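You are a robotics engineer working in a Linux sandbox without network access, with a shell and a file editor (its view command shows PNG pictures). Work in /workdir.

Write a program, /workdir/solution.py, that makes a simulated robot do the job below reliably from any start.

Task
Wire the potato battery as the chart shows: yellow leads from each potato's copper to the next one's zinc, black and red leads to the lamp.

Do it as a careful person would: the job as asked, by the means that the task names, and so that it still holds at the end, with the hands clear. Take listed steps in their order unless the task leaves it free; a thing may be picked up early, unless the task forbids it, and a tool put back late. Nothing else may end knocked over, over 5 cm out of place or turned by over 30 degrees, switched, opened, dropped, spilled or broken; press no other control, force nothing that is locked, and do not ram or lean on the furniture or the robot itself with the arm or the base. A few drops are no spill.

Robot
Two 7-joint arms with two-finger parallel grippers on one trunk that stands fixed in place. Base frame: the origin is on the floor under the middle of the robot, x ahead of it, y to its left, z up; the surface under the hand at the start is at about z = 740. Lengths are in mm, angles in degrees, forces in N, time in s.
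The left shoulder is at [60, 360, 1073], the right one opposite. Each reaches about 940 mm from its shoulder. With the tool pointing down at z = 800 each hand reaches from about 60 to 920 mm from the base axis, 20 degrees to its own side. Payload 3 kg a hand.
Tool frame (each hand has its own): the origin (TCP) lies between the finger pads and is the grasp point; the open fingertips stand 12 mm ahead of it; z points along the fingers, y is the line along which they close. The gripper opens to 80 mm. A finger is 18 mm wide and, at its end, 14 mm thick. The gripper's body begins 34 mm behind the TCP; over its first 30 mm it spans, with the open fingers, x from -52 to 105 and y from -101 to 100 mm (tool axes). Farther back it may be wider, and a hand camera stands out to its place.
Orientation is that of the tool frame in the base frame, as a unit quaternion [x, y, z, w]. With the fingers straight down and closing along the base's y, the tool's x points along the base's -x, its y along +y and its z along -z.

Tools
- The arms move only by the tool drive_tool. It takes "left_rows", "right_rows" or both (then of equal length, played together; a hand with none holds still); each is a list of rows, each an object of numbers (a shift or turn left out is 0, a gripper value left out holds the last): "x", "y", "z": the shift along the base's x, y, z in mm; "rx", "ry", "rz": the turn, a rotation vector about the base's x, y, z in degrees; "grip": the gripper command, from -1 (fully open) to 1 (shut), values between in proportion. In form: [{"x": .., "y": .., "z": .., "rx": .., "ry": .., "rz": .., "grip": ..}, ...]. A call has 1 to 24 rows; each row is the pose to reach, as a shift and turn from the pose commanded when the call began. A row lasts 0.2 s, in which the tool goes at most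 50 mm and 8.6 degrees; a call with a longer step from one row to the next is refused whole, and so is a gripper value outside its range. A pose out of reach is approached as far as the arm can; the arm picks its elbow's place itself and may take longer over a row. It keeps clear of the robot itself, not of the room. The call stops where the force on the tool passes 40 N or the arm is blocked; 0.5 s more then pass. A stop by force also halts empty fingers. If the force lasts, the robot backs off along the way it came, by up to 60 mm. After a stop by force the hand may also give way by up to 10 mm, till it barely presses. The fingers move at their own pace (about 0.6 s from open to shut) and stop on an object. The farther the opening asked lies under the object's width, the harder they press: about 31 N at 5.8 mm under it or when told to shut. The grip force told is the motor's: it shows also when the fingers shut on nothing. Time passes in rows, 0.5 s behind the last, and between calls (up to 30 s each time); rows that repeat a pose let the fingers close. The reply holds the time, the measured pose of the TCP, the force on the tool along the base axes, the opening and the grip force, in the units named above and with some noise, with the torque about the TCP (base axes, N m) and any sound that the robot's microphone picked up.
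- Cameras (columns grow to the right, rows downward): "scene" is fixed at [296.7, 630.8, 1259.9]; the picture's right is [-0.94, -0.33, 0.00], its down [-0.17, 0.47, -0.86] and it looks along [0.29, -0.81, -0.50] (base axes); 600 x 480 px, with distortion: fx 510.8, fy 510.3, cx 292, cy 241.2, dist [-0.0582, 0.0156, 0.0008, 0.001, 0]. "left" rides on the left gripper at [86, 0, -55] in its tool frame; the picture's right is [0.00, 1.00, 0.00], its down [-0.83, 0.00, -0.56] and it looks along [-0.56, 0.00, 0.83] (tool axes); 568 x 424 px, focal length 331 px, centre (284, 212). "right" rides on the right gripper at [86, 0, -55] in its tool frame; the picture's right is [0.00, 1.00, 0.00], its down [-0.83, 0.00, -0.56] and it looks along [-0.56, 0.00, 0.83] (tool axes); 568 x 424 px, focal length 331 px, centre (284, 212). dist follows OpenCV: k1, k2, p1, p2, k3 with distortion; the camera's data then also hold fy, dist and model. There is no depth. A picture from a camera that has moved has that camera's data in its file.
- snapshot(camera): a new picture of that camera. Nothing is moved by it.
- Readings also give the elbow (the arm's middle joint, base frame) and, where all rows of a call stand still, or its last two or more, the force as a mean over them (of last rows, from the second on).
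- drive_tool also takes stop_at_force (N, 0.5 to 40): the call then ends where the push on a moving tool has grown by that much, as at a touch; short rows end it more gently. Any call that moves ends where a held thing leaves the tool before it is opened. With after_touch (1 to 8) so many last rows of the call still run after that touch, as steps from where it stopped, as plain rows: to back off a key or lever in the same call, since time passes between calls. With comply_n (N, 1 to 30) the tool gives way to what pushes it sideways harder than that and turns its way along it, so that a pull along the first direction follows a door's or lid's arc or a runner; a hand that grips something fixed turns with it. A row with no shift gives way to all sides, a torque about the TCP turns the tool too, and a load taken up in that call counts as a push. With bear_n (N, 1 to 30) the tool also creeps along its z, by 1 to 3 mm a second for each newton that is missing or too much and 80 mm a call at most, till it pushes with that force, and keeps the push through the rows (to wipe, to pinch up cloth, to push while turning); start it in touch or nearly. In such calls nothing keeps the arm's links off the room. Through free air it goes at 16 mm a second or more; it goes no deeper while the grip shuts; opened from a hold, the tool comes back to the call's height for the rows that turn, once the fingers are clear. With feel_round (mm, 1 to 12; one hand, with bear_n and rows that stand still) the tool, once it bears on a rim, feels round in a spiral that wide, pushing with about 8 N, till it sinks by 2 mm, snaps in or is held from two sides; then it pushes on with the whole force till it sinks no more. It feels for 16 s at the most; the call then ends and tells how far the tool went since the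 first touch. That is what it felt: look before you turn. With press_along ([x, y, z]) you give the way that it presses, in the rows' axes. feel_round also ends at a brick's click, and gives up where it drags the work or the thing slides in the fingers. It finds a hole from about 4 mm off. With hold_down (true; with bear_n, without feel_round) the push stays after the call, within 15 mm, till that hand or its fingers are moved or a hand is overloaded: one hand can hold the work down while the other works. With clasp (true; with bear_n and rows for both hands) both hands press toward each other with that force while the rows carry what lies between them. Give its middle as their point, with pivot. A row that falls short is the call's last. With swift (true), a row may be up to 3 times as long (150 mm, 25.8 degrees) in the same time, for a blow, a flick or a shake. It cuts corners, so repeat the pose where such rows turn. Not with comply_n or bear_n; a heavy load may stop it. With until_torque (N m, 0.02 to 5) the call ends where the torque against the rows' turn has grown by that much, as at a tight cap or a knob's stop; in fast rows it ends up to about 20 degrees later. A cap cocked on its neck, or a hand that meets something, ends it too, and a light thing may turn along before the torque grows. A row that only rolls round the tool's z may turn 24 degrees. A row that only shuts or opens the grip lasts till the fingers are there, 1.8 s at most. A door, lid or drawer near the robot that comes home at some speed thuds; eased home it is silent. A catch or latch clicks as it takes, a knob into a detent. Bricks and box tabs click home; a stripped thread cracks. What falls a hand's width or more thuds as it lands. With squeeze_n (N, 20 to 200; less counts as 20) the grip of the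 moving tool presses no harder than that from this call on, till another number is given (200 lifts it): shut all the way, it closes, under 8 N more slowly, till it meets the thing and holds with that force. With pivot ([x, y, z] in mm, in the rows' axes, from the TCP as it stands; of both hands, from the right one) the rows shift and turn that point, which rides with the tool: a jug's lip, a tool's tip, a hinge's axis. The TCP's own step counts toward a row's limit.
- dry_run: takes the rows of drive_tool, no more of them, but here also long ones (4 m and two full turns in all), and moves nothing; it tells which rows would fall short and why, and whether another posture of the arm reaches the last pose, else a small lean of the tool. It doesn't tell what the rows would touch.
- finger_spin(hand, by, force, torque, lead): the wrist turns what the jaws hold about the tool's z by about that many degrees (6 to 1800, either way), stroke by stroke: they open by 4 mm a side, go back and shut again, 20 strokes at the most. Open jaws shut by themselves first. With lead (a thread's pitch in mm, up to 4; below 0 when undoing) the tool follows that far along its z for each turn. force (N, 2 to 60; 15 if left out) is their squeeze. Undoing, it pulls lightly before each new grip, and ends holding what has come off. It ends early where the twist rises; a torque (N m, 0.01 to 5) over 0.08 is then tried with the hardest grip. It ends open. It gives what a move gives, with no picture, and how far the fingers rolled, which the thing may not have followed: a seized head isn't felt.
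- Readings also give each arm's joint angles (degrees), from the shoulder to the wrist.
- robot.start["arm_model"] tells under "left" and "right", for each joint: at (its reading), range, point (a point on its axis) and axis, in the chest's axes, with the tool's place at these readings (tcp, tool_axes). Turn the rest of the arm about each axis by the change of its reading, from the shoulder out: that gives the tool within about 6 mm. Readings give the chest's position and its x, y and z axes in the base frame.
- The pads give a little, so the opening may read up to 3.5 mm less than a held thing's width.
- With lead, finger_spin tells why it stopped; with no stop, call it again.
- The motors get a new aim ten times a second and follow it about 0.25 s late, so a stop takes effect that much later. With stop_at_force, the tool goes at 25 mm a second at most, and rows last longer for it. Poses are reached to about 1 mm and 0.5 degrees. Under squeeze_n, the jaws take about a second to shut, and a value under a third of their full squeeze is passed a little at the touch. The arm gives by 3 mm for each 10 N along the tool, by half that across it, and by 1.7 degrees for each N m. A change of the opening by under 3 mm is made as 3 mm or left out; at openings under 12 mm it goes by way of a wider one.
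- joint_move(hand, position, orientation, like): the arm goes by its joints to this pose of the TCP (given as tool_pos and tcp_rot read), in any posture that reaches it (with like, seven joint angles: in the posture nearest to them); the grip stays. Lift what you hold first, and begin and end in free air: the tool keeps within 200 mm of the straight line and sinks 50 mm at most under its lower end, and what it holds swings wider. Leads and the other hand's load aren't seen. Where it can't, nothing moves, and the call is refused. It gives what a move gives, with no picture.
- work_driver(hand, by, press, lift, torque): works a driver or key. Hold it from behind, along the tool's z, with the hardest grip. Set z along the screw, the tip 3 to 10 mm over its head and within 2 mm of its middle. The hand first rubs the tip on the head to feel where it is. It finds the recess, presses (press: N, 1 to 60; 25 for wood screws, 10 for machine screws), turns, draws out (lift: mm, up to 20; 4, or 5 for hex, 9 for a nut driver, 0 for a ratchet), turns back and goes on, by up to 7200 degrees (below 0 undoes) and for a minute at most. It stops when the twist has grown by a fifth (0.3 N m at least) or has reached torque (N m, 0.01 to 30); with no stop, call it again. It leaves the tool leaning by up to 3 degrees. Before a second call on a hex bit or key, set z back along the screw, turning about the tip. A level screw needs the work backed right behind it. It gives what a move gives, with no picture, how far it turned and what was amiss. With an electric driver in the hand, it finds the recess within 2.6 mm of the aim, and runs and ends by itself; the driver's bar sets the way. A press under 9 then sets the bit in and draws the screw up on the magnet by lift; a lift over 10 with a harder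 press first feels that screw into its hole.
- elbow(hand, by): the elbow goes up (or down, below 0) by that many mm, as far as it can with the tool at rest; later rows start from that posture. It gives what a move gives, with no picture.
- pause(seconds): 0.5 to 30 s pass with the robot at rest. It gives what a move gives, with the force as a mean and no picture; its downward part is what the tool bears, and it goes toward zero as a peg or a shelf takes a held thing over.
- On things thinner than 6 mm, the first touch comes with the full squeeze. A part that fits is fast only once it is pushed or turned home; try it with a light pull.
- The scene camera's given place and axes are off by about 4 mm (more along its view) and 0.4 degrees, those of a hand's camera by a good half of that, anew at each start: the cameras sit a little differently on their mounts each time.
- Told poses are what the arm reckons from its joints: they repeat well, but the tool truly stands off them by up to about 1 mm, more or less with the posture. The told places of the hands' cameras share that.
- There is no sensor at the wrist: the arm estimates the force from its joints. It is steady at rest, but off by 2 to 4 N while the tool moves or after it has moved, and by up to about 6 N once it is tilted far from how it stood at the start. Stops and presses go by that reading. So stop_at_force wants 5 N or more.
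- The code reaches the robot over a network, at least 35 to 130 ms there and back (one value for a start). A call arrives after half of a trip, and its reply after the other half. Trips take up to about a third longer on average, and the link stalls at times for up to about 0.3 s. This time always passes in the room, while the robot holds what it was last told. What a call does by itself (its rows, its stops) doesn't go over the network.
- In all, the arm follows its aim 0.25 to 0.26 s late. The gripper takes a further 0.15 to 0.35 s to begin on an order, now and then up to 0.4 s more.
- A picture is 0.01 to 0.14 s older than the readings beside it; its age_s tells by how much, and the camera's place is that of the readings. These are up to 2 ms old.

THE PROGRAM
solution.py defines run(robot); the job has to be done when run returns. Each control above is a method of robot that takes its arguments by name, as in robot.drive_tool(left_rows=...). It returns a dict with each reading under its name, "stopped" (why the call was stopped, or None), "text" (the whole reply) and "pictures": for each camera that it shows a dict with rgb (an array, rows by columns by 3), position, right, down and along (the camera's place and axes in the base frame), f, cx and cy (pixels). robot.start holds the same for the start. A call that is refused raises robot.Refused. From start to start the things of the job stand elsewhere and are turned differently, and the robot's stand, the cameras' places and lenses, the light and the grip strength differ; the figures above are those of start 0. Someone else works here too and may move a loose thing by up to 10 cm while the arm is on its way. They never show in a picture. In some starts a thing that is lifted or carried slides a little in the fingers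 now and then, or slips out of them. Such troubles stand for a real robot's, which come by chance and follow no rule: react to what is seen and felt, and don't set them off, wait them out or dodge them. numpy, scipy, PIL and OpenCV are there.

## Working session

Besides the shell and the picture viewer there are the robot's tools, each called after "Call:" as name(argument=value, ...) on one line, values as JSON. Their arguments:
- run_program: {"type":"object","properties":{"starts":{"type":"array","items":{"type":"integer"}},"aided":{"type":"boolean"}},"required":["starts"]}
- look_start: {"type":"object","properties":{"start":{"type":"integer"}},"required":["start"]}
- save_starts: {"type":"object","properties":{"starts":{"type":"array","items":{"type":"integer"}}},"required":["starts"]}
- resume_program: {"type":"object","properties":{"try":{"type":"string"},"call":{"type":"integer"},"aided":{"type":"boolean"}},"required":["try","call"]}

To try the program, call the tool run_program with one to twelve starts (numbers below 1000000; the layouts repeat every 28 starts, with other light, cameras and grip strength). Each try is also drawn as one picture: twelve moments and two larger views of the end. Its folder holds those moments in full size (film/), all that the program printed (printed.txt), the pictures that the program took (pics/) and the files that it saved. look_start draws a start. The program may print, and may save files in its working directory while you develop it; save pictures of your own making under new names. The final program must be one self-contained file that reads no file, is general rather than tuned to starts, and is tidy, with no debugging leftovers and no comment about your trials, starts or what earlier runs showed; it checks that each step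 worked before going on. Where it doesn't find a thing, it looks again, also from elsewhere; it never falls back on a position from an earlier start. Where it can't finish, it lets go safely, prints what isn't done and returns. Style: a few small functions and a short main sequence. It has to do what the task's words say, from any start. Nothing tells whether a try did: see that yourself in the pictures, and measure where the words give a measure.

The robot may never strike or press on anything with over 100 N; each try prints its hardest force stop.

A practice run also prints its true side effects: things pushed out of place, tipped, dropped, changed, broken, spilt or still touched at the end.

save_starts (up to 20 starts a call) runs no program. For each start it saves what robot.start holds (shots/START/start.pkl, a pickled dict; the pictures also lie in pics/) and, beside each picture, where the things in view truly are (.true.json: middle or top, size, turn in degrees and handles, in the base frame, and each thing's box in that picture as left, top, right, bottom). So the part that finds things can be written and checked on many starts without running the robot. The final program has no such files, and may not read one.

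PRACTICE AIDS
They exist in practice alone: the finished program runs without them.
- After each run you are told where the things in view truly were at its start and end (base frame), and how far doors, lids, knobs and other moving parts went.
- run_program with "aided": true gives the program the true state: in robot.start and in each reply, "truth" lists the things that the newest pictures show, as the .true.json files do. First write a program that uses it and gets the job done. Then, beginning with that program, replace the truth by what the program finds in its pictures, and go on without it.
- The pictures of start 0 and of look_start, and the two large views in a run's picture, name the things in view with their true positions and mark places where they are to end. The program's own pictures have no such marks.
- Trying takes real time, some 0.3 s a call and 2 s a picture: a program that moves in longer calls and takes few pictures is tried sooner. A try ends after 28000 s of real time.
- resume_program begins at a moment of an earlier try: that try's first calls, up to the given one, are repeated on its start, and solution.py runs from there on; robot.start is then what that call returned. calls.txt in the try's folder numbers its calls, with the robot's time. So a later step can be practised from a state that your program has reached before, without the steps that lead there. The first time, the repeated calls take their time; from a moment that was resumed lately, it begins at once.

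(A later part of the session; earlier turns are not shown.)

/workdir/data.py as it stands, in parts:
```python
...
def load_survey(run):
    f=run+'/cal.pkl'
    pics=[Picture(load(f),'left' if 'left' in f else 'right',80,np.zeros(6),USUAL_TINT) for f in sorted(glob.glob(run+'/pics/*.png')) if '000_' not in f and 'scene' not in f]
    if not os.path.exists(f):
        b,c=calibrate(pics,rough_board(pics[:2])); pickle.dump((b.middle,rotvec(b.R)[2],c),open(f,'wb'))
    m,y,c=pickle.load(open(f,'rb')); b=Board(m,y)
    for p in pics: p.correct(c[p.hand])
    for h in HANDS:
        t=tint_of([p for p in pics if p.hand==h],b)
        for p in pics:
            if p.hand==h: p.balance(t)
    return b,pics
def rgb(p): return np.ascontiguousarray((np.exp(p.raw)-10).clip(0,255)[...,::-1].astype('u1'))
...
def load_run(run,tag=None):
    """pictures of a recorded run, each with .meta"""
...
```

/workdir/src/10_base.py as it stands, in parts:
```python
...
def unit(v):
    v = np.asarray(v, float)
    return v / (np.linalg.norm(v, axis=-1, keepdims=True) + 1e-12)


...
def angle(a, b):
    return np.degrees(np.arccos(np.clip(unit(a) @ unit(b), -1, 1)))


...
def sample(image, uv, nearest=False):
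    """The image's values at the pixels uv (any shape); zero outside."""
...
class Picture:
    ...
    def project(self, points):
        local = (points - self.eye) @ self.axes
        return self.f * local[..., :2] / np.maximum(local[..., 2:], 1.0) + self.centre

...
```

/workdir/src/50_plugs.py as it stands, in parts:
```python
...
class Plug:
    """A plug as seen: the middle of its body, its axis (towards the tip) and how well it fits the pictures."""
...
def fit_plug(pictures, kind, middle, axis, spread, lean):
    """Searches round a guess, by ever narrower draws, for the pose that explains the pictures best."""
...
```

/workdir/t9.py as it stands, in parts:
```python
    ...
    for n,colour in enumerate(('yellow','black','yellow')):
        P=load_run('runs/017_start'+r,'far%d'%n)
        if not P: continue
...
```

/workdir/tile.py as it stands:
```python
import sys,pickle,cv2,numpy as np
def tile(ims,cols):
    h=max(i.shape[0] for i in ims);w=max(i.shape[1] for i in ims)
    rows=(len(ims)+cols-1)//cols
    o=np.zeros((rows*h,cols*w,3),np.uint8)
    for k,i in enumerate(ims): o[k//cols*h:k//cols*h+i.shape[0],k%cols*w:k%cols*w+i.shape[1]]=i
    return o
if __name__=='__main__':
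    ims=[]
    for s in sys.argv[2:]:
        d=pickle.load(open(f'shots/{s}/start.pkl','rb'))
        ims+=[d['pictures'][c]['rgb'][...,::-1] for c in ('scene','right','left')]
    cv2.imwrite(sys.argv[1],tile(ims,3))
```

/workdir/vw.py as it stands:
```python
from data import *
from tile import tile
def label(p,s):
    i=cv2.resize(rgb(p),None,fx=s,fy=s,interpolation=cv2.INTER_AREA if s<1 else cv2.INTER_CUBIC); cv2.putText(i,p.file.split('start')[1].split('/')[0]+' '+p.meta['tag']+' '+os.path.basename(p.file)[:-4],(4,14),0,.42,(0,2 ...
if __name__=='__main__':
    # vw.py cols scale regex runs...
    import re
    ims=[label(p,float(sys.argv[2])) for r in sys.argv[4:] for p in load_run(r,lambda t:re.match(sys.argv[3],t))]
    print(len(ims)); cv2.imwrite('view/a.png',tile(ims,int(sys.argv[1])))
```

```bash
cd /workdir && cat > vr.py <<'E'
from vw import *
# vr.py run first last cols scale : pictures by call number
r,a,b,c,s=sys.argv[1],int(sys.argv[2]),int(sys.argv[3]),int(sys.argv[4]),float(sys.argv[5])
fs=sorted([f for f in glob.glob(r+'/pics/*.png') if a<=int(os.path.basename(f).split('_')[0])<=b],key=lambda f:int(os.path.basename(f).split('_')[0]))[::int(sys.argv[6]) if len(sys.argv)>6 else 1]
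ims=[]
for f in fs:
    i=cv2.resize(cv2.resize(cv2.imread(f),(568,424)),None,fx=s,fy=s,interpolation=cv2.INTER_AREA if s<1 else cv2.INTER_CUBIC); cv2.putText(i,os.path.basename(f)[:-4],(4,14),0,.45,(0,255,0),1); ims.append(i)
print(len(ims)); cv2.imwrite('view/a.png',tile(ims,c))
E
cat runs/018_start7/printed.txt | cut -c1-150 | head -32; tail -62 runs/018_start7/calls.txt | cut -c1-130 | head -30; python3 vr.py runs/018_start7 425 600 6 0.56
```

```text
board [ 504.43 -172.5   787.49] 62.4
grasp right copper [ 353.98 -282.15  746.49] 2 [ 0.  0. -1.] 107.0
down [-0.08  0.25  0.41] right t 132.8  [353.9, -281.9, 753.2] F [0.2, -0.7, 0.1] w 30.5 []
  hang [('zinc', 0.95, [-19.0, -30.0, -331.0], 24)]
  near zinc 0.9 [ 524.94 -100.11  999.44] [-0.01 -0.37 -0.93] None -55
  near zinc 0.69 [ 510.41  -76.09 1000.21] [-0.3  -0.27 -0.91] None -10
  caught left t 184.9  [507.3, -80.0, 989.3] F [-0.5, 1.8, -2.1] w 11.8 []
  over right t 209.0  [507.4, -97.5, 1274.2] F [-2.4, -0.9, 1.2] w 12.0 []
  hang [('copper', 0.95, [13.0, 10.0, -305.0], 13)]
  near copper 0.77 [ 556.99  -60.32 1025.29] [-0.09  0.21 -0.97] [-0.98  0.15  0.13] -75
  near copper 0.77 [ 558.46  -79.84 1025.34] [ 0.11  0.24 -0.96] [-0.58 -0.77 -0.26] 35
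  near copper 0.82 [ 560.58  -72.47 1024.6 ] [ 0.04  0.25 -0.97] [-0.1   0.96  0.25] 0
  caught left t 252.2  [560.4, -69.9, 1013.0] F [0.3, 2.0, 0.0] w 11.8 []
  sight [-0.58 -0.44  0.  ] [ 0.   0.  40.5]
   probe 6 -0.6 [-3.2  0.8 16.2]
  sight None [ 0.   0.  40.5]
   probe 6 -1.2 [-2.6  0.2 14.8]
  sight None [ 0.   0.  40.5]
   probe 6 0.8 [-2.3  0.5 11.3]
   probe 8 1.3 [-2.2  1.9 14.4]
  sight None [ 0.   0.  40.5]
   probe 6 0.7 [-5.4 -0.9 13.1]
  sight None [ 0.   0.  40.5]
   probe 6 1.2 [-2.5 -0.8 12.4]
  sight None [ 0.   0.  40.5]
   probe 6 0.9 [-1.3  1.2 11.1]
   probe 8 1.5 [-0.7  3.1 14.9]
  sight None [ 0.   0.  40.5]
   probe 6 2.1 [-3.7 -0.1 11.6]
   probe 8 2.5 [-4.1  1.2 15.8]
  sight None [ 0.   0.  40.5]
   probe 6 3.2 [-1.2  0.1  8.4]
364 491.5 s snapshot
365 493.1 s drive_tool
366 494.5 s drive_tool
367 496.1 s drive_tool
368 497.3 s drive_tool
369 497.4 s snapshot
370 500.0 s drive_tool
371 502.4 s drive_tool
372 504.6 s drive_tool
373 506.0 s drive_tool
374 507.4 s drive_tool
375 511.4 s drive_tool
376 515.0 s drive_tool
377 516.2 s drive_tool
378 517.6 s drive_tool
379 517.7 s snapshot
380 519.5 s drive_tool
381 520.9 s drive_tool
382 522.1 s drive_tool
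383 523.7 s drive_tool
384 523.8 s snapshot
385 525.6 s drive_tool
386 528.8 s drive_tool
387 532.0 s drive_tool
388 534.1 s drive_tool
389 537.1 s drive_tool
390 537.2 s snapshot
391 538.4 s drive_tool
392 538.5 s snapshot
393 540.1 s drive_tool
16
```

View /workdir/view/a.png

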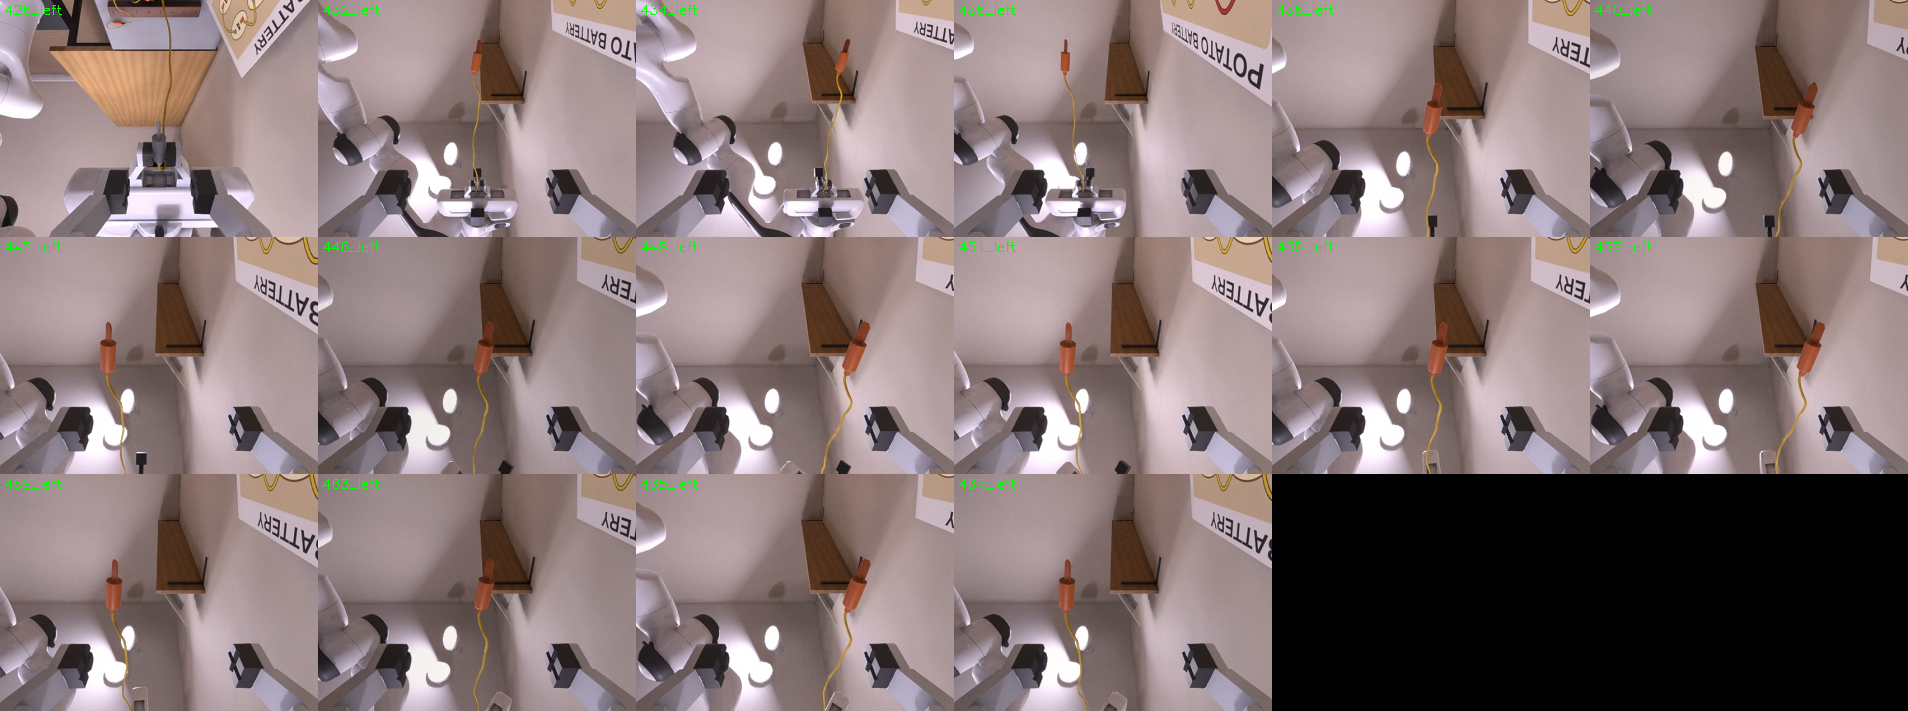

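```bash
cd /workdir && python3 - <<'E'
from vw import *
ims=[]
for r in ('0','20','7'):
    P=[p for p in load_run('runs/018_start'+r,lambda t:t.startswith('lead')) if p.hand=='right' and 9<p.meta['width']<14 and 830<p.meta['poses']['right'][0][2]<860]
    for k,p in enumerate(P):
        pos,R=p.meta['poses']['right']; T=min([t for t in p.meta['truth'] if 'plug' in t['name']],key=lambda t:np.linalg.norm(t['centre']-pos)); 
        print(r,os.path.basename(p.file),T['name'][:6],(T['centre']-pos)@R,T['yaw'],T['tilt'],p.meta['width'])
        i=label(p,1)[170:424,214:354].copy(); q=p.project(pos+np.outer([22.5,40.5],R[:,2]))-[214,170]; i=cv2.resize(i,None,fx=1.3,fy=1.3,interpolation=cv2.INTER_CUBIC)
        for a in q: cv2.circle(i,tuple(((a+.5)*1.3).astype(int)),1,(0,255,0),-1)
        cv2.putText(i,r+' '+os.path.basename(p.file)[:3],(4,14),0,.45,(0,255,0),1); ims.append(i)
cv2.imwrite('view/a.png',tile(ims,10))
E
```

```text
0 202_right.png copper [ 6.27 92.91 97.3 ] 104.0 90 12.0
0 235_right.png copper [ 1.62 -0.22 16.2 ] 85.0 2 12.0
0 241_right.png copper [ 1.4   0.36 15.5 ] 87.0 1 11.8
0 427_right.png copper [-7.99  0.14 10.11] -82.0 4 12.7
0 474_right.png zinc n [-5.8  -0.04 16.8 ] 42.0 17 12.0
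0 478_right.png zinc n [-5.22  0.53 15.89] 42.0 17 12.0
0 483_right.png zinc n [-5.48 -0.06 16.31] 43.0 18 12.0
0 487_right.png zinc n [-6.1   0.35 15.8 ] 43.0 18 12.0
0 492_right.png zinc n [-5.5  -0.24 16.  ] 43.0 18 12.0
0 496_right.png zinc n [-5.88 -0.11 15.41] 43.0 19 12.0
0 501_right.png zinc n [-5.3   0.43 15.5 ] 43.0 19 12.0
0 505_right.png zinc n [-5.7   0.63 15.8 ] 43.0 19 12.0
0 509_right.png zinc n [-5.3  -0.27 16.1 ] 43.0 19 12.0
0 514_right.png zinc n [-6.4   0.33 15.3 ] 43.0 20 12.0
20 220_right.png zinc n [ 2.15  0.16 17.79] 114.0 0 12.2
20 224_right.png zinc n [ 2.55  0.56 16.79] 113.0 2 12.2
20 228_right.png zinc n [ 2.55  0.16 16.39] 113.0 3 12.2
20 233_right.png zinc n [ 3.12  0.74 16.9 ] 113.0 4 12.2
20 237_right.png zinc n [ 3.22  0.74 15.9 ] 112.0 6 12.2
20 241_right.png zinc n [ 3.22  0.72 16.69] 112.0 7 12.2
20 245_right.png zinc n [ 4.13  1.07 15.9 ] 112.0 9 12.2
20 250_right.png zinc n [ 4.6   0.74 15.6 ] 112.0 10 11.9
20 254_right.png zinc n [ 4.52  0.17 15.09] 112.0 11 11.9
20 258_right.png zinc n [ 4.5   0.35 14.7 ] 112.0 12 11.9
7 221_right.png zinc n [ 2.15  0.09 16.29] 79.0 9 12.2
7 225_right.png zinc n [ 3.22 -0.13 16.2 ] 79.0 11 12.2
7 230_right.png zinc n [ 3.32  0.07 15.4 ] 78.0 13 12.2
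7 235_right.png zinc n [ 3.72  0.17 15.7 ] 78.0 16 12.2
7 239_right.png zinc n [ 3.82  0.57 15.5 ] 77.0 18 12.2
7 244_right.png zinc n [ 4.5   0.47 15.8 ] 77.0 18 12.2
7 249_right.png zinc n [ 5.4   0.34 15.1 ] 76.0 22 12.2
7 254_right.png zinc n [ 5.78  0.46 14.31] 75.0 25 12.2
7 313_right.png copper [ 0.46 -0.1  14.9 ] 90.0 2 12.0
7 317_right.png copper [ 0.14 -0.22 14.9 ] 90.0 2 12.0
```

View /workdir/view/a.png

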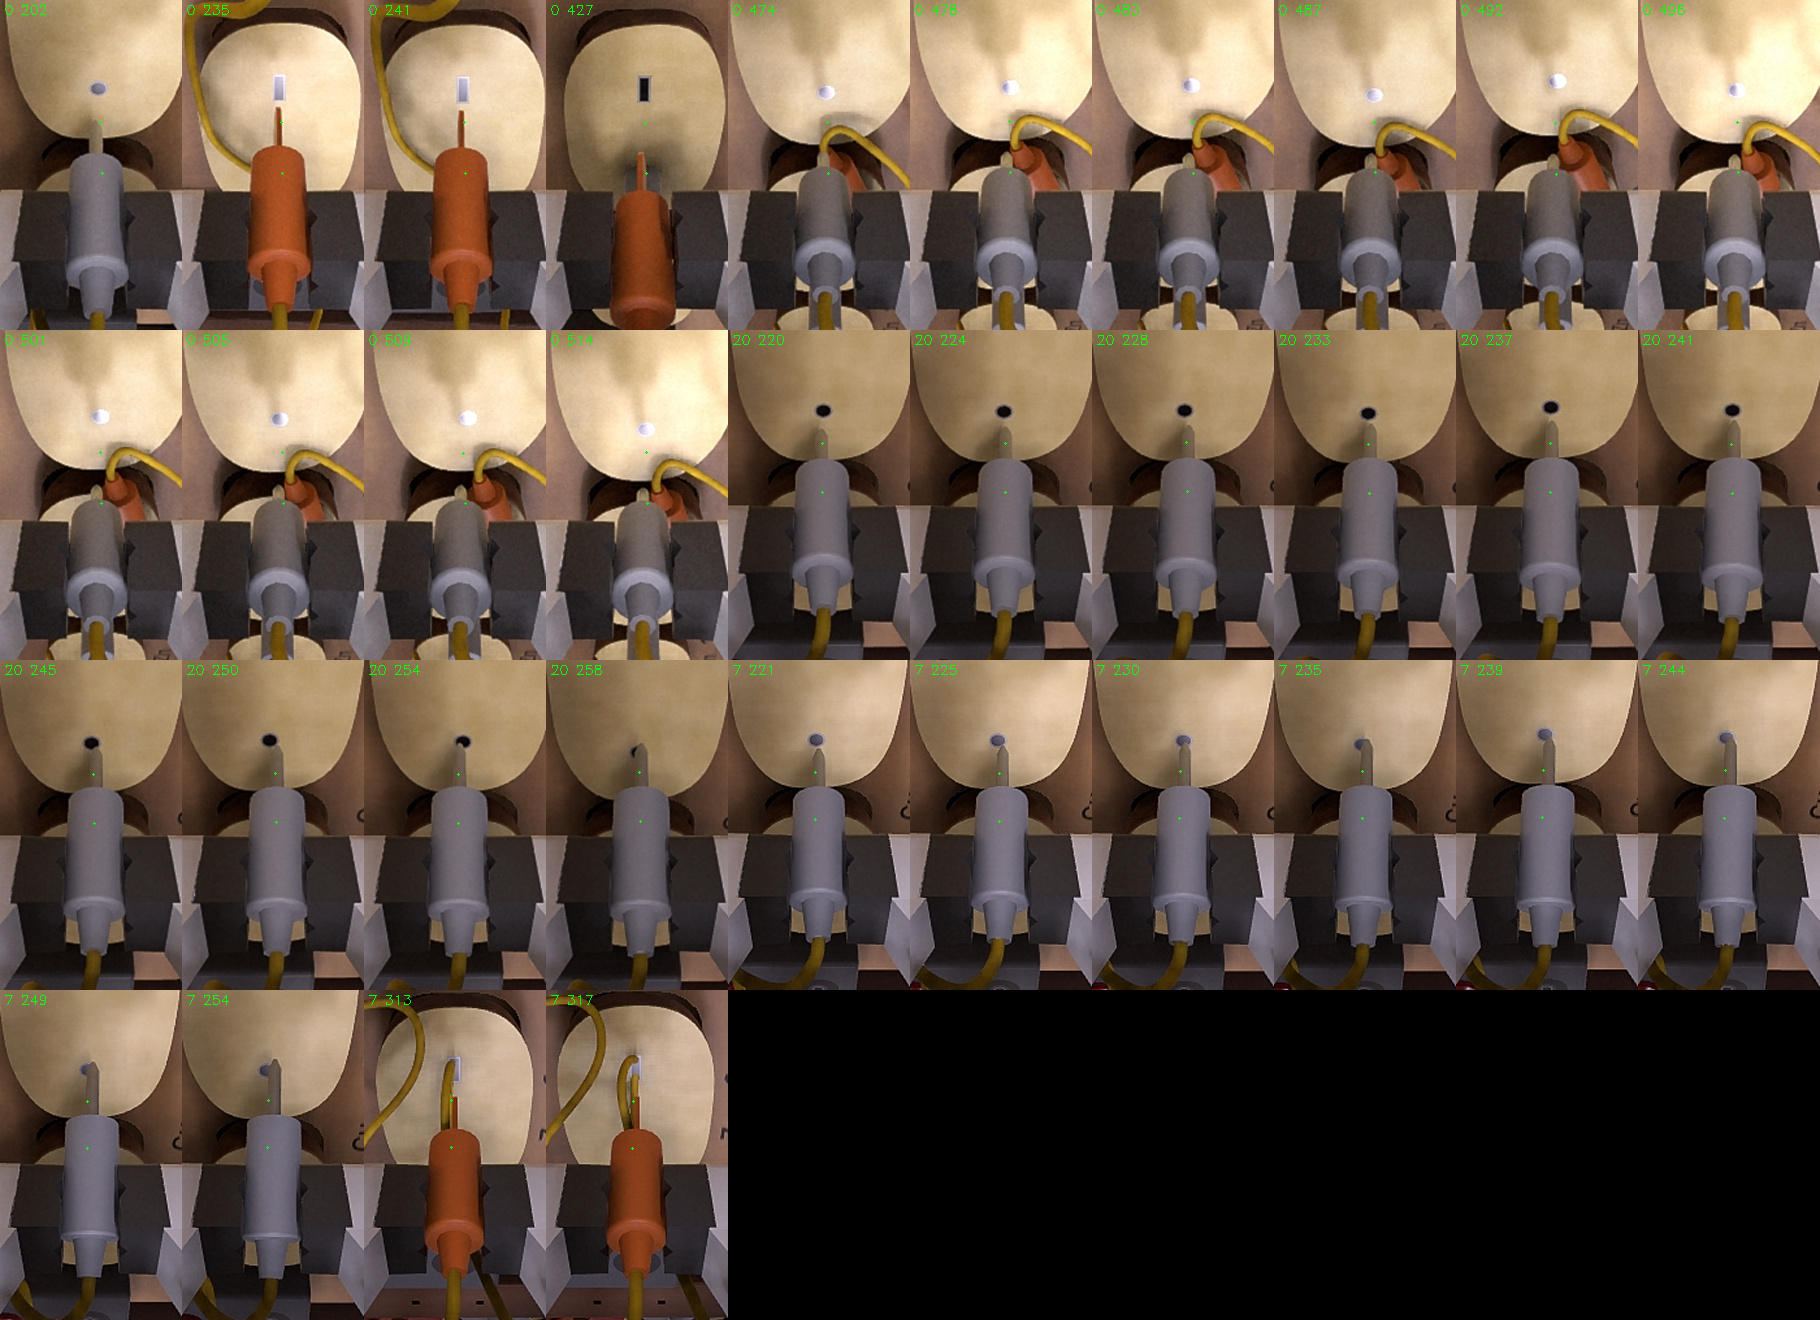

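```bash
cd /workdir && python3 - <<'E'
from vw import *
ims=[]
for r in ('0','20','7'):
    P=load_run('runs/018_start'+r,lambda t:t.startswith('lead'))
    for k,p in enumerate(P):
        pos,R=p.meta['poses']['left']
        a=p.hand=='left' and 9<p.meta['width']<14; b=p.hand=='right' and 34<p.meta['width']<38 and p.meta['poses']['right'][0][2]>900
        if not(a or b): continue
        T=min([t for t in p.meta['truth'] if 'plug' in t['name']],key=lambda t:np.linalg.norm(t['centre']-pos)); 
        print(r,os.path.basename(p.file),T['name'][:6],(T['centre']-pos)@R,T['yaw'],T['tilt'],round(angle(R[:,0],-Z)))
        i=label(p,1)[(230 if a else 100):(424 if a else 294),204:364].copy(); i=cv2.resize(i,None,fx=1.45,fy=1.45,interpolation=cv2.INTER_CUBIC)
        cv2.putText(i,r+' '+os.path.basename(p.file)[:3],(4,14),0,.45,(0,255,0),1); ims.append(i)
cv2.imwrite('view/a.png',tile(ims,8))
E
grep -n "near\|caught" runs/018_start0/printed.txt | cut -c1-120
```

```text
0 146_left.png black  [264.3  -72.16 -13.28] -12.0 90 18
0 158_right.png copper [155.87  -5.08 256.65] 129.0 12 50
0 195_left.png copper [-7.29  0.19 -0.97] -89.0 15 15
0 224_right.png black  [177.03 -95.52 147.78] -12.0 90 50
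0 309_left.png copper [8.72 0.2  6.58] -159.0 91 90
0 311_left.png copper [8.71 0.3  6.98] -159.0 91 90
0 366_left.png copper [-12.61   0.7    6.99] 87.0 24 23
0 377_right.png copper [-12.67   0.33   7.61] 102.0 45 50
0 421_left.png zinc n [-8.76 -0.49  6.37] -136.0 21 28
0 463_right.png zinc n [-8.89  0.19  6.83] -140.0 27 50
20 146_left.png zinc n [-5.55  0.31 -1.12] -65.0 14 14
20 158_right.png zinc n [-5.29 -0.39 -1.18] -55.0 50 50
20 213_left.png copper [-6.53 -0.21 -0.66] -59.0 26 27
7 157_left.png zinc n [-7.45 -0.49 -1.03] -86.0 22 24
7 169_right.png zinc n [-7.29  0.12 -1.05] -90.0 53 50
7 214_left.png copper [-8.03  0.06 -0.98] -83.0 14 15
7 302_right.png copper [-7.14 -0.19 -1.18] -89.0 48 50
7 410_left.png copper [ 153.28 -116.18   95.68] 73.0 0 19
7 420_right.png copper [255.8  -82.29 388.06] 73.0 0 50
5:  near zinc 0.88 [ 549.47  -56.12 1002.39] [-0.04  0.3  -0.95] None 0
6:  caught left t 165.4  [549.4, -52.3, 990.5] F [0.3, -1.0, 1.6] w 11.8 []
9:  near copper 0.96 [ 589.9   -53.51 1034.49] [-0.15 -0.11 -0.98] [-0.4   0.91 -0.04] -20
10:  near copper 0.87 [ 593.56  -58.41 1036.01] [-0.22 -0.13 -0.97] [-0.07  0.99 -0.12] 0
11:  caught left t 219.7  [591.3, -59.9, 1024.1] F [1.5, -2.5, 1.6] w 11.8 []
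27:  near zinc 0.86 [ 592.51   44.83 1002.23] [ 0.14  0.11 -0.98] None 0
28:  caught right t 395.4  [594.0, 46.4, 990.7] F [-0.6, -4.5, -3.7] w 12.0 []
30:  near copper 0.98 [ 589.94  -27.24 1010.75] [ 0.04 -0.5  -0.87] [-0.94 -0.32  0.14] 60
31:  near copper 0.69 [ 551.72  -37.29 1007.21] [ 0.39 -0.04 -0.92] [-0.13 -0.99 -0.01] 5
32:  caught left t 429.8  [556.2, -37.5, 995.2] F [1.0, -0.9, 1.7] w 11.8 []
35:  near zinc 0.9 [ 579.62  -52.64 1033.99] [ 0.03 -0.28 -0.96] None 35
36:  near zinc 0.89 [ 579.68  -52.22 1033.6 ] [ 0.03 -0.31 -0.95] None 40
37:  near zinc 0.73 [ 564.38  -63.76 1034.31] [ 0.31  0.34 -0.89] None 0
38:  caught left t 493.6  [568.5, -59.0, 1023.5] F [0.5, -0.1, 1.5] w 12.0 []
```

View /workdir/view/a.png

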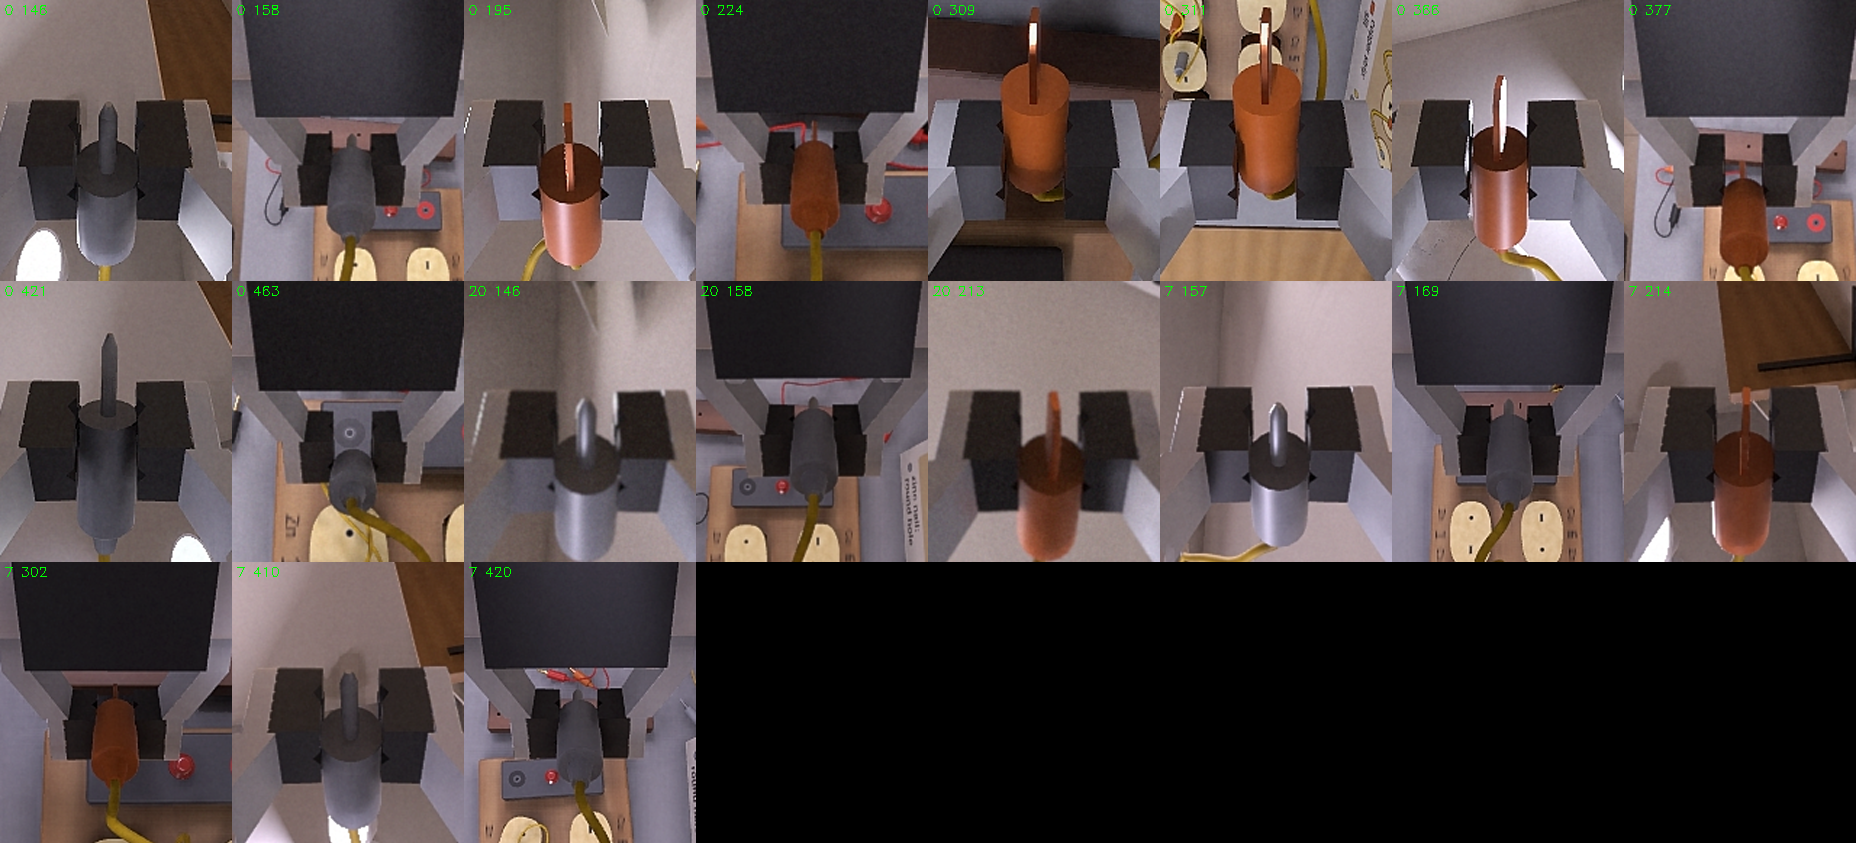

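```bash
cd /workdir && python3 - <<'E'
from vw import *
ims=[]
for r,n in (('0','235'),('20','220'),('7','221'),('0','474'),('0','195'),('7','157')):
    p=[p for p in load_run('runs/018_start'+r,lambda t:t.startswith('lead')) if os.path.basename(p.file).startswith(n)][0]
    i=rgb(p)[225:424,244:324]; i=np.clip(i.astype('f4')*1.3,0,255).astype('u1'); ims.append(cv2.resize(i,None,fx=4,fy=4,interpolation=cv2.INTER_CUBIC))
cv2.imwrite('view/a.png',tile(ims,6))
E
```

```text
(no output)
```

View /workdir/view/a.png

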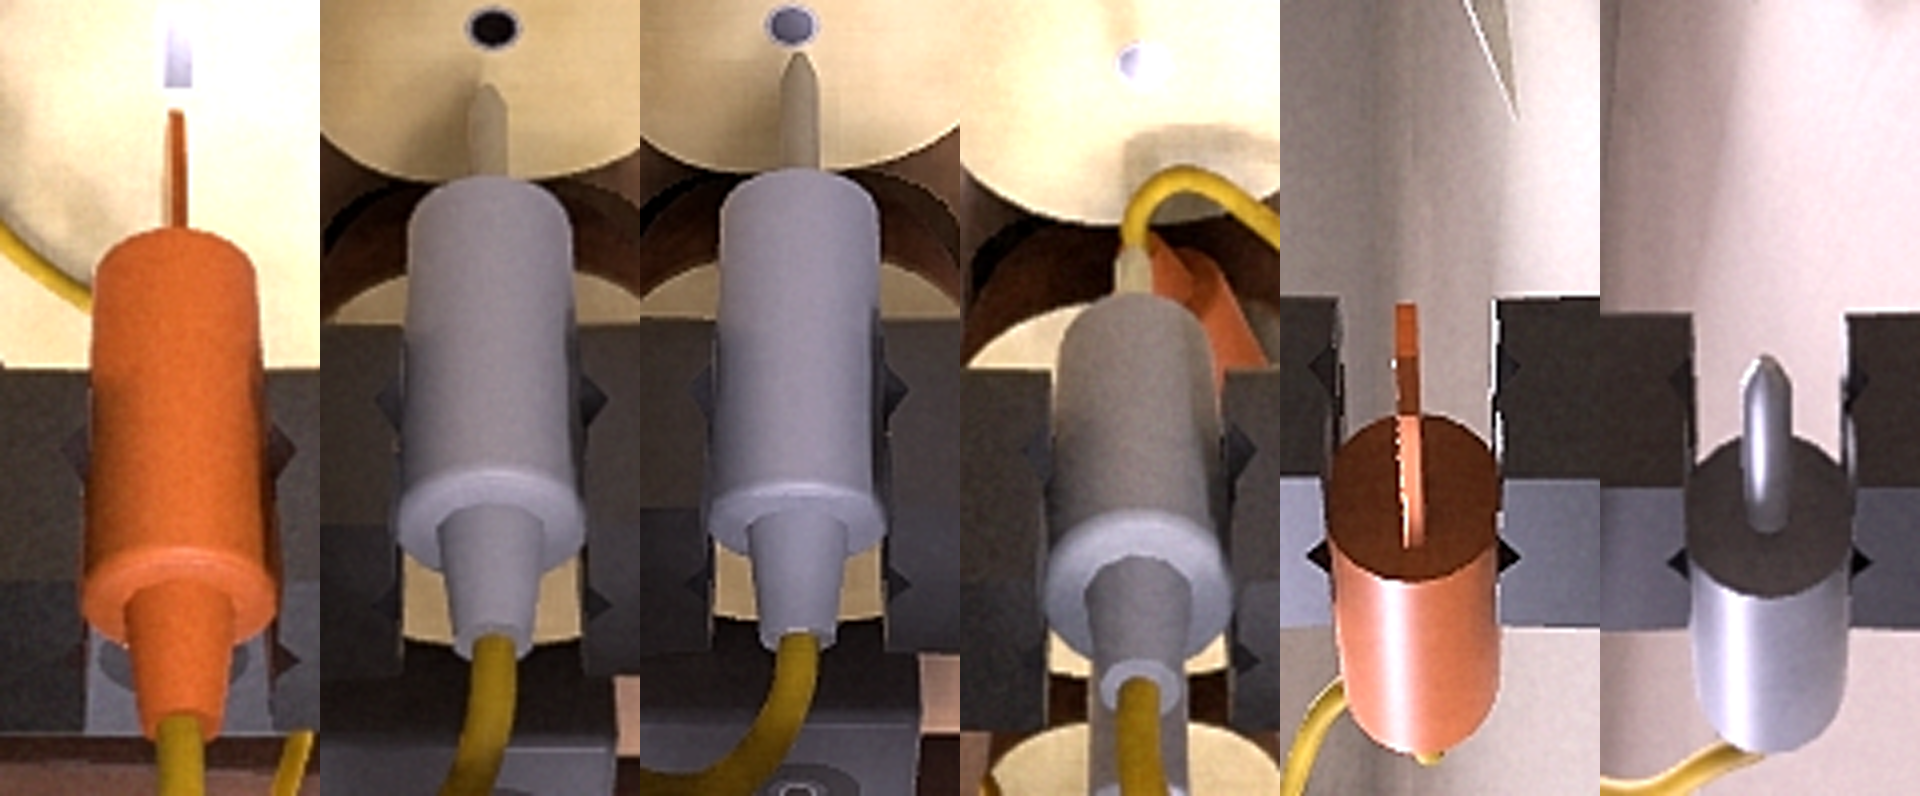

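```bash
cd /workdir && cat > t10.py <<'E'
from vw import *
def edge_table(BF=13,BB=12.6,SL=21.5,TP=31):
    """rows: point (along, across, rim) and outward normal; rim>0 is the side that shows beyond the tip's end"""
    rows=[]
    for s in np.linspace(-10,11,6):
        for a in (-1,1): rows.append((s,a*6.5,0,0,a,0))
    for t in np.radians([20,40,60,80,100,120,140,160]):
        c,s=np.cos(t),np.sin(t)
        rows.append((BF,6.5*c,6.5*s,.72*s,c,.72*s))
        rows.append((-BB,6.4*c,-6.4*s,-.72*s,c,-.72*s))
    return np.array(rows)
def pts(p,mid,ax,local):
    view=mid-p.eye; across=unit(np.cross(ax,view)); rim=np.cross(across,ax)*-np.sign(ax@view)
    return p.project(mid+np.asarray(local,float)@np.array([ax,across,rim]))
def circle(s,r): t=np.linspace(0,2*np.pi,40); return np.c_[np.full(40,s),r*np.cos(t),r*np.sin(t)]
def overlay(p,pl,box=(244,225,324,424),k=4):
    i=rgb(p)[box[1]:box[3],box[0]:box[2]]; i=np.clip(i.astype('f4')*1.3,0,255).astype('u1'); i=cv2.resize(i,None,fx=k,fy=k,interpolation=cv2.INTER_CUBIC)
    for L in (circle(13,6.5),circle(-13,6.5),circle(-20,2.6),[(31,-2,0),(31,2,0)],[(13,6.5,0),(-13,6.5,0)],[(13,-6.5,0),(-13,-6.5,0)]):
        cv2.polylines(i,[(((pts(p,pl.middle,pl.axis,L)-box[:2]+.5)*k-.5)*16).astype('i4')],False,(0,255,0),1,shift=4)
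    return i
if __name__=='__main__':
  ims=[]
  for r,n in (('0','235'),('20','220'),('7','221'),('0','474'),('0','195'),('7','157')):
    p=[p for p in load_run('runs/018_start'+r,lambda t:t.startswith('lead')) if os.path.basename(p.file).startswith(n)][0]; p.clear[:]=1
    pos,R=p.meta['poses'][p.hand]; T=min([t for t in p.meta['truth'] if 'plug' in t['name']],key=lambda t:np.linalg.norm(t['centre']-pos)); kind=T['name'].split()[0]
    ax=R[:,2] if p.hand=='right' else R[:,0]
    pl=fit_plug([p],kind,T['centre']-5.5*ax,ax,1.5,.1); print(r,n,round(pl.score,2),(pl.at(5.5)-pos)@R,(T['centre']-pos)@R,round(angle(pl.axis,-Z),1),T['tilt'])
    ims.append(overlay(p,pl))
  cv2.imwrite('view/a.png',tile(ims,6))
E
python3 t10.py
```

```text
0 235 1.03 [-0.25 -1.18 17.71] [ 1.62 -0.22 16.2 ] 2.4 2
20 220 0.87 [-0.11  0.07 19.74] [ 2.15  0.16 17.79] 2.6 0
7 221 0.88 [ 1.8   1.06 18.29] [ 2.15  0.09 16.29] 2.9 9
0 474 0.73 [-8.   -1.37 19.63] [-5.8  -0.04 16.8 ] 11.2 17
0 195 0.76 [-13.51   0.35   3.78] [-7.29  0.19 -0.97] 15.8 15
7 157 0.74 [-12.34  -0.85  -4.95] [-7.45 -0.49 -1.03] 20.5 22
```

View /workdir/view/a.png

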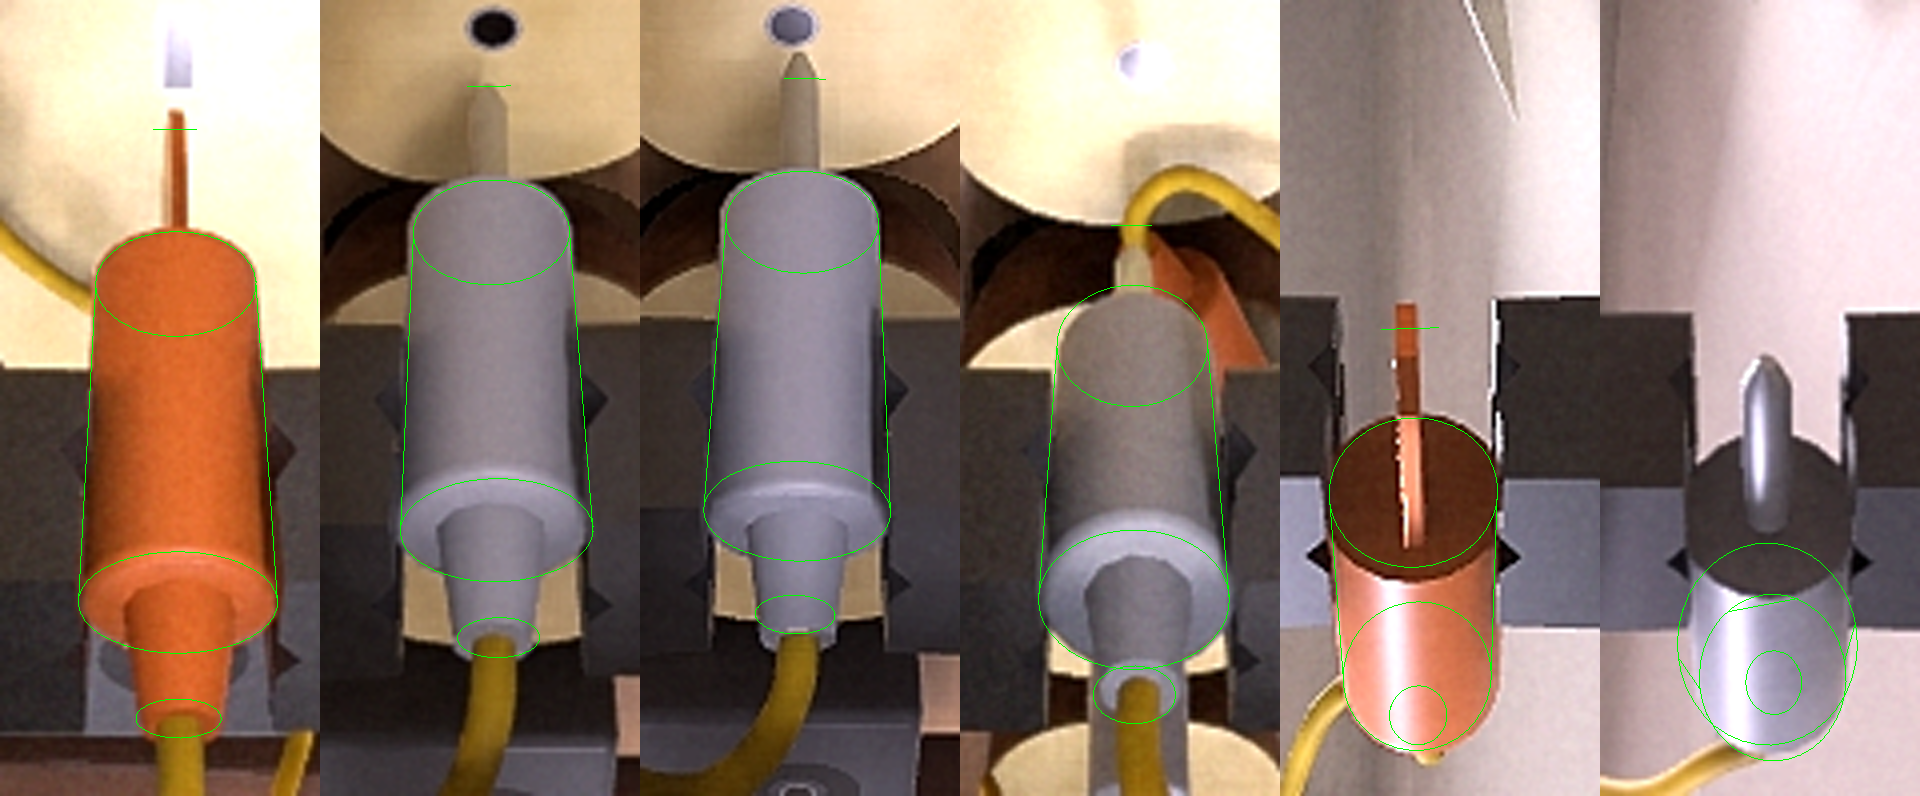

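```bash
cd /workdir && cat > t11.py <<'E'
from t10 import *
DIM=dict(back=12.3,rback=6.3,sl=20.3,rs0=3.4,rs1=2.5,tip=31.0,rt=1.8,up=2.0,R=6.5,inner=11.8)
def table(kind,behind,D):
    rows=[(s,a*D['R'],0,0,a,0) for s in np.linspace(-9,11,5) for a in (-1,1)]
    def arc(s,r,side,degs): return [(s,r*np.cos(t),side*r*np.sin(t),.72*side*np.sin(t),np.cos(t),.72*side*np.sin(t)) for t in np.radians(degs)]
    rows+=arc(13,D['R'],1,(25,45,65,115,135,155))+arc(-D['back'],D['rback'],-1,(20,35,50,130,145,160))
    if behind:
        rows+=arc(-D['inner'],D['rback'],1,(45,75,105,135))+arc(-D['sl'],D['rs1'],-1,(20,45,135,160))+[(-D['sl']+1.5,a*(D['rs1']+.17),0,0,a,0) for a in (-1,1)]
    else: rows+=arc(13,D['R'],-1,(30,50,70,90,110,130,150))
    if kind!='copper': rows+=[(s,a*D['rt'],0,0,a,0) for s in (22,25.5) for a in (-1,1)]
    rows+=[(D['tip'],a,D['up']*(kind=='copper'),.72,0,.72) for a in (-.3,-.1,.1,.3)]
    return np.array(rows)
def sharp(p,kind,poses,blur,D):
    mid,ax=poses[:,:3],poses[:,3:]; view=mid-p.eye; gap=blur*np.linalg.norm(view[0])/p.f; behind=ax[0]@view[0]>0
    across=unit(np.cross(ax,view)); basis=np.stack([ax,across,np.cross(across,ax)*(-1 if behind else 1)],1); E=table(kind,behind,D)
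    a,b=(sample(p.log,p.project(mid[:,None]+(E[:,:3]+k*gap*E[:,3:])@basis)) for k in (-1,1))
    g=np.linalg.norm(a-b,axis=-1); return (g/(g+.3)).mean(1)
def refine(P,kind,mid,ax,spread,lean,D=DIM,pen=lambda q:0):
    draw=np.random.default_rng(0).normal
    poses=np.r_[mid,ax]+np.r_[np.zeros((1,6)),draw(size=(2000,6))*np.repeat([spread,lean],3)]
    for blur in np.geomspace(3,.9,12):
        poses[:,3:]=unit(poses[:,3:]); score=np.mean([sharp(p,kind,poses,blur,D) for p in P],0)-pen(poses)
        best=poses[np.argsort(-score)[:30]]; scatter=np.linalg.cholesky(np.cov(best.T)+np.diag(np.repeat([.1,.005],3)**2))
        poses=np.r_[best,best[np.minimum(np.abs(draw(size=300)*10),29).astype(int)]+.7*draw(size=(300,6))@scatter.T]
    return Plug(kind,best[0,:3],best[0,3:],score.max())
def cases():
    out=[]
    for r,n in (('0','235'),('20','220'),('7','221'),('0','474'),('0','195'),('7','157'),('7','313'),('20','241'),('7','249'),('0','427'),('20','146'),('0','421')):
        p=[p for p in load_run('runs/018_start'+r,lambda t:t.startswith('lead')) if os.path.basename(p.file).startswith(n)][0]
        pos,R=p.meta['poses'][p.hand]; T=min([t for t in p.meta['truth'] if 'plug' in t['name']],key=lambda t:np.linalg.norm(t['centre']-pos)); out.append(([p],T,R[:,2] if p.hand=='right' else R[:,0]))
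    return out
def near_cases():
    out=[]
    for r,n in (('5',0),('5',1),('5',2),('20',0),('20',2),('12',1)):
        P=load_run('runs/017_start'+r,'near%d_0'%n); T=sorted([t for t in P[0].meta['truth'] if 'plug' in t['name'] and t['centre'][2]>880],key=lambda t:t['centre'][2])[0]
        out.append((P,T,fit_plug(P,T['name'].split()[0],np.array(T['centre'])+5*Z,-Z,3,.3).axis))
    return out
if __name__=='__main__':
    C=cases()+near_cases(); D=dict(DIM)
    for it in range(3):
        F=[refine(P,T['name'].split()[0],T['centre']-5.5*ax,ax,1.5,.15,D) for P,T,ax in C]; print(np.mean([f.score for f in F]))
        for k in D:
            v=np.arange(-1,1.01,.1)+D[k]; sc=[np.mean([np.mean([sharp(p,f.kind,np.r_[f.middle,f.axis][None],.9,{**D,k:x}) for p in c[0]]) for f,c in zip(F,C)]) for x in v]; D[k]=round(float(v[np.argmax(sc)]),2)
        print(D)
    ims=[]
    for f,(P,T,ax) in zip(F,C):
        pos,R=P[0].meta['poses'][P[0].hand]; print(f.kind,round(f.score,2),(f.at(5.5)-T['centre'])@R,round(angle(f.axis,-Z),1),T['tilt'])
        if len(P)==1: ims.append(overlay(P[0],f,k=3))
    cv2.imwrite('view/a.png',tile(ims,6))
E
python3 t11.py
```

```text
0.63419783
{'back': 12.3, 'rback': 6.3, 'sl': 20.1, 'rs0': 2.4, 'rs1': 2.5, 'tip': 31.0, 'rt': 1.7, 'up': 1.9, 'R': 6.5, 'inner': 12.0}
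0.6394758
{'back': 12.3, 'rback': 6.3, 'sl': 20.1, 'rs0': 1.4, 'rs1': 2.4, 'tip': 31.0, 'rt': 1.7, 'up': 1.8, 'R': 6.5, 'inner': 12.0}
0.6388891
{'back': 12.3, 'rback': 6.3, 'sl': 20.1, 'rs0': 0.4, 'rs1': 2.4, 'tip': 31.0, 'rt': 1.7, 'up': 1.7, 'R': 6.5, 'inner': 12.0}
copper 0.73 [-0.06 -0.86  0.02] 2.4 2
zinc 0.62 [ 0.35 -0.28 -0.27] 1.4 0
zinc 0.65 [ 1.88  0.89 -0.03] 9.1 9
zinc 0.58 [-1.91 -1.24  2.64] 2.7 17
copper 0.77 [ 1.61  0.46 -0.43] 14.8 15
zinc 0.66 [ 1.21 -0.24 -0.54] 22.3 22
copper 0.73 [-0.54  1.12  0.29] 1.2 2
zinc 0.61 [ 1.11 -0.4  -0.02] 10.0 7
zinc 0.6 [-0.1   0.77  0.71] 24.5 22
copper 0.58 [ 1.76 -1.19 -0.47] 5.1 4
zinc 0.6 [-2.15  0.19  1.16] 14.2 14
zinc 0.7 [ 1.6   0.42 -0.11] 20.5 21
copper 0.59 [ 1.3  -0.17  0.47] 44.7 46
zinc 0.59 [ 0.68 -0.88  0.59] 24.0 23
zinc 0.62 [ 0.74 -0.67 -0.49] 15.4 16
copper 0.62 [0.59 0.08 0.59] 14.1 15
copper 0.58 [0.38 0.71 0.98] 15.8 16
zinc 0.64 [ 0.73  0.57 -2.87] 6.3 6
```

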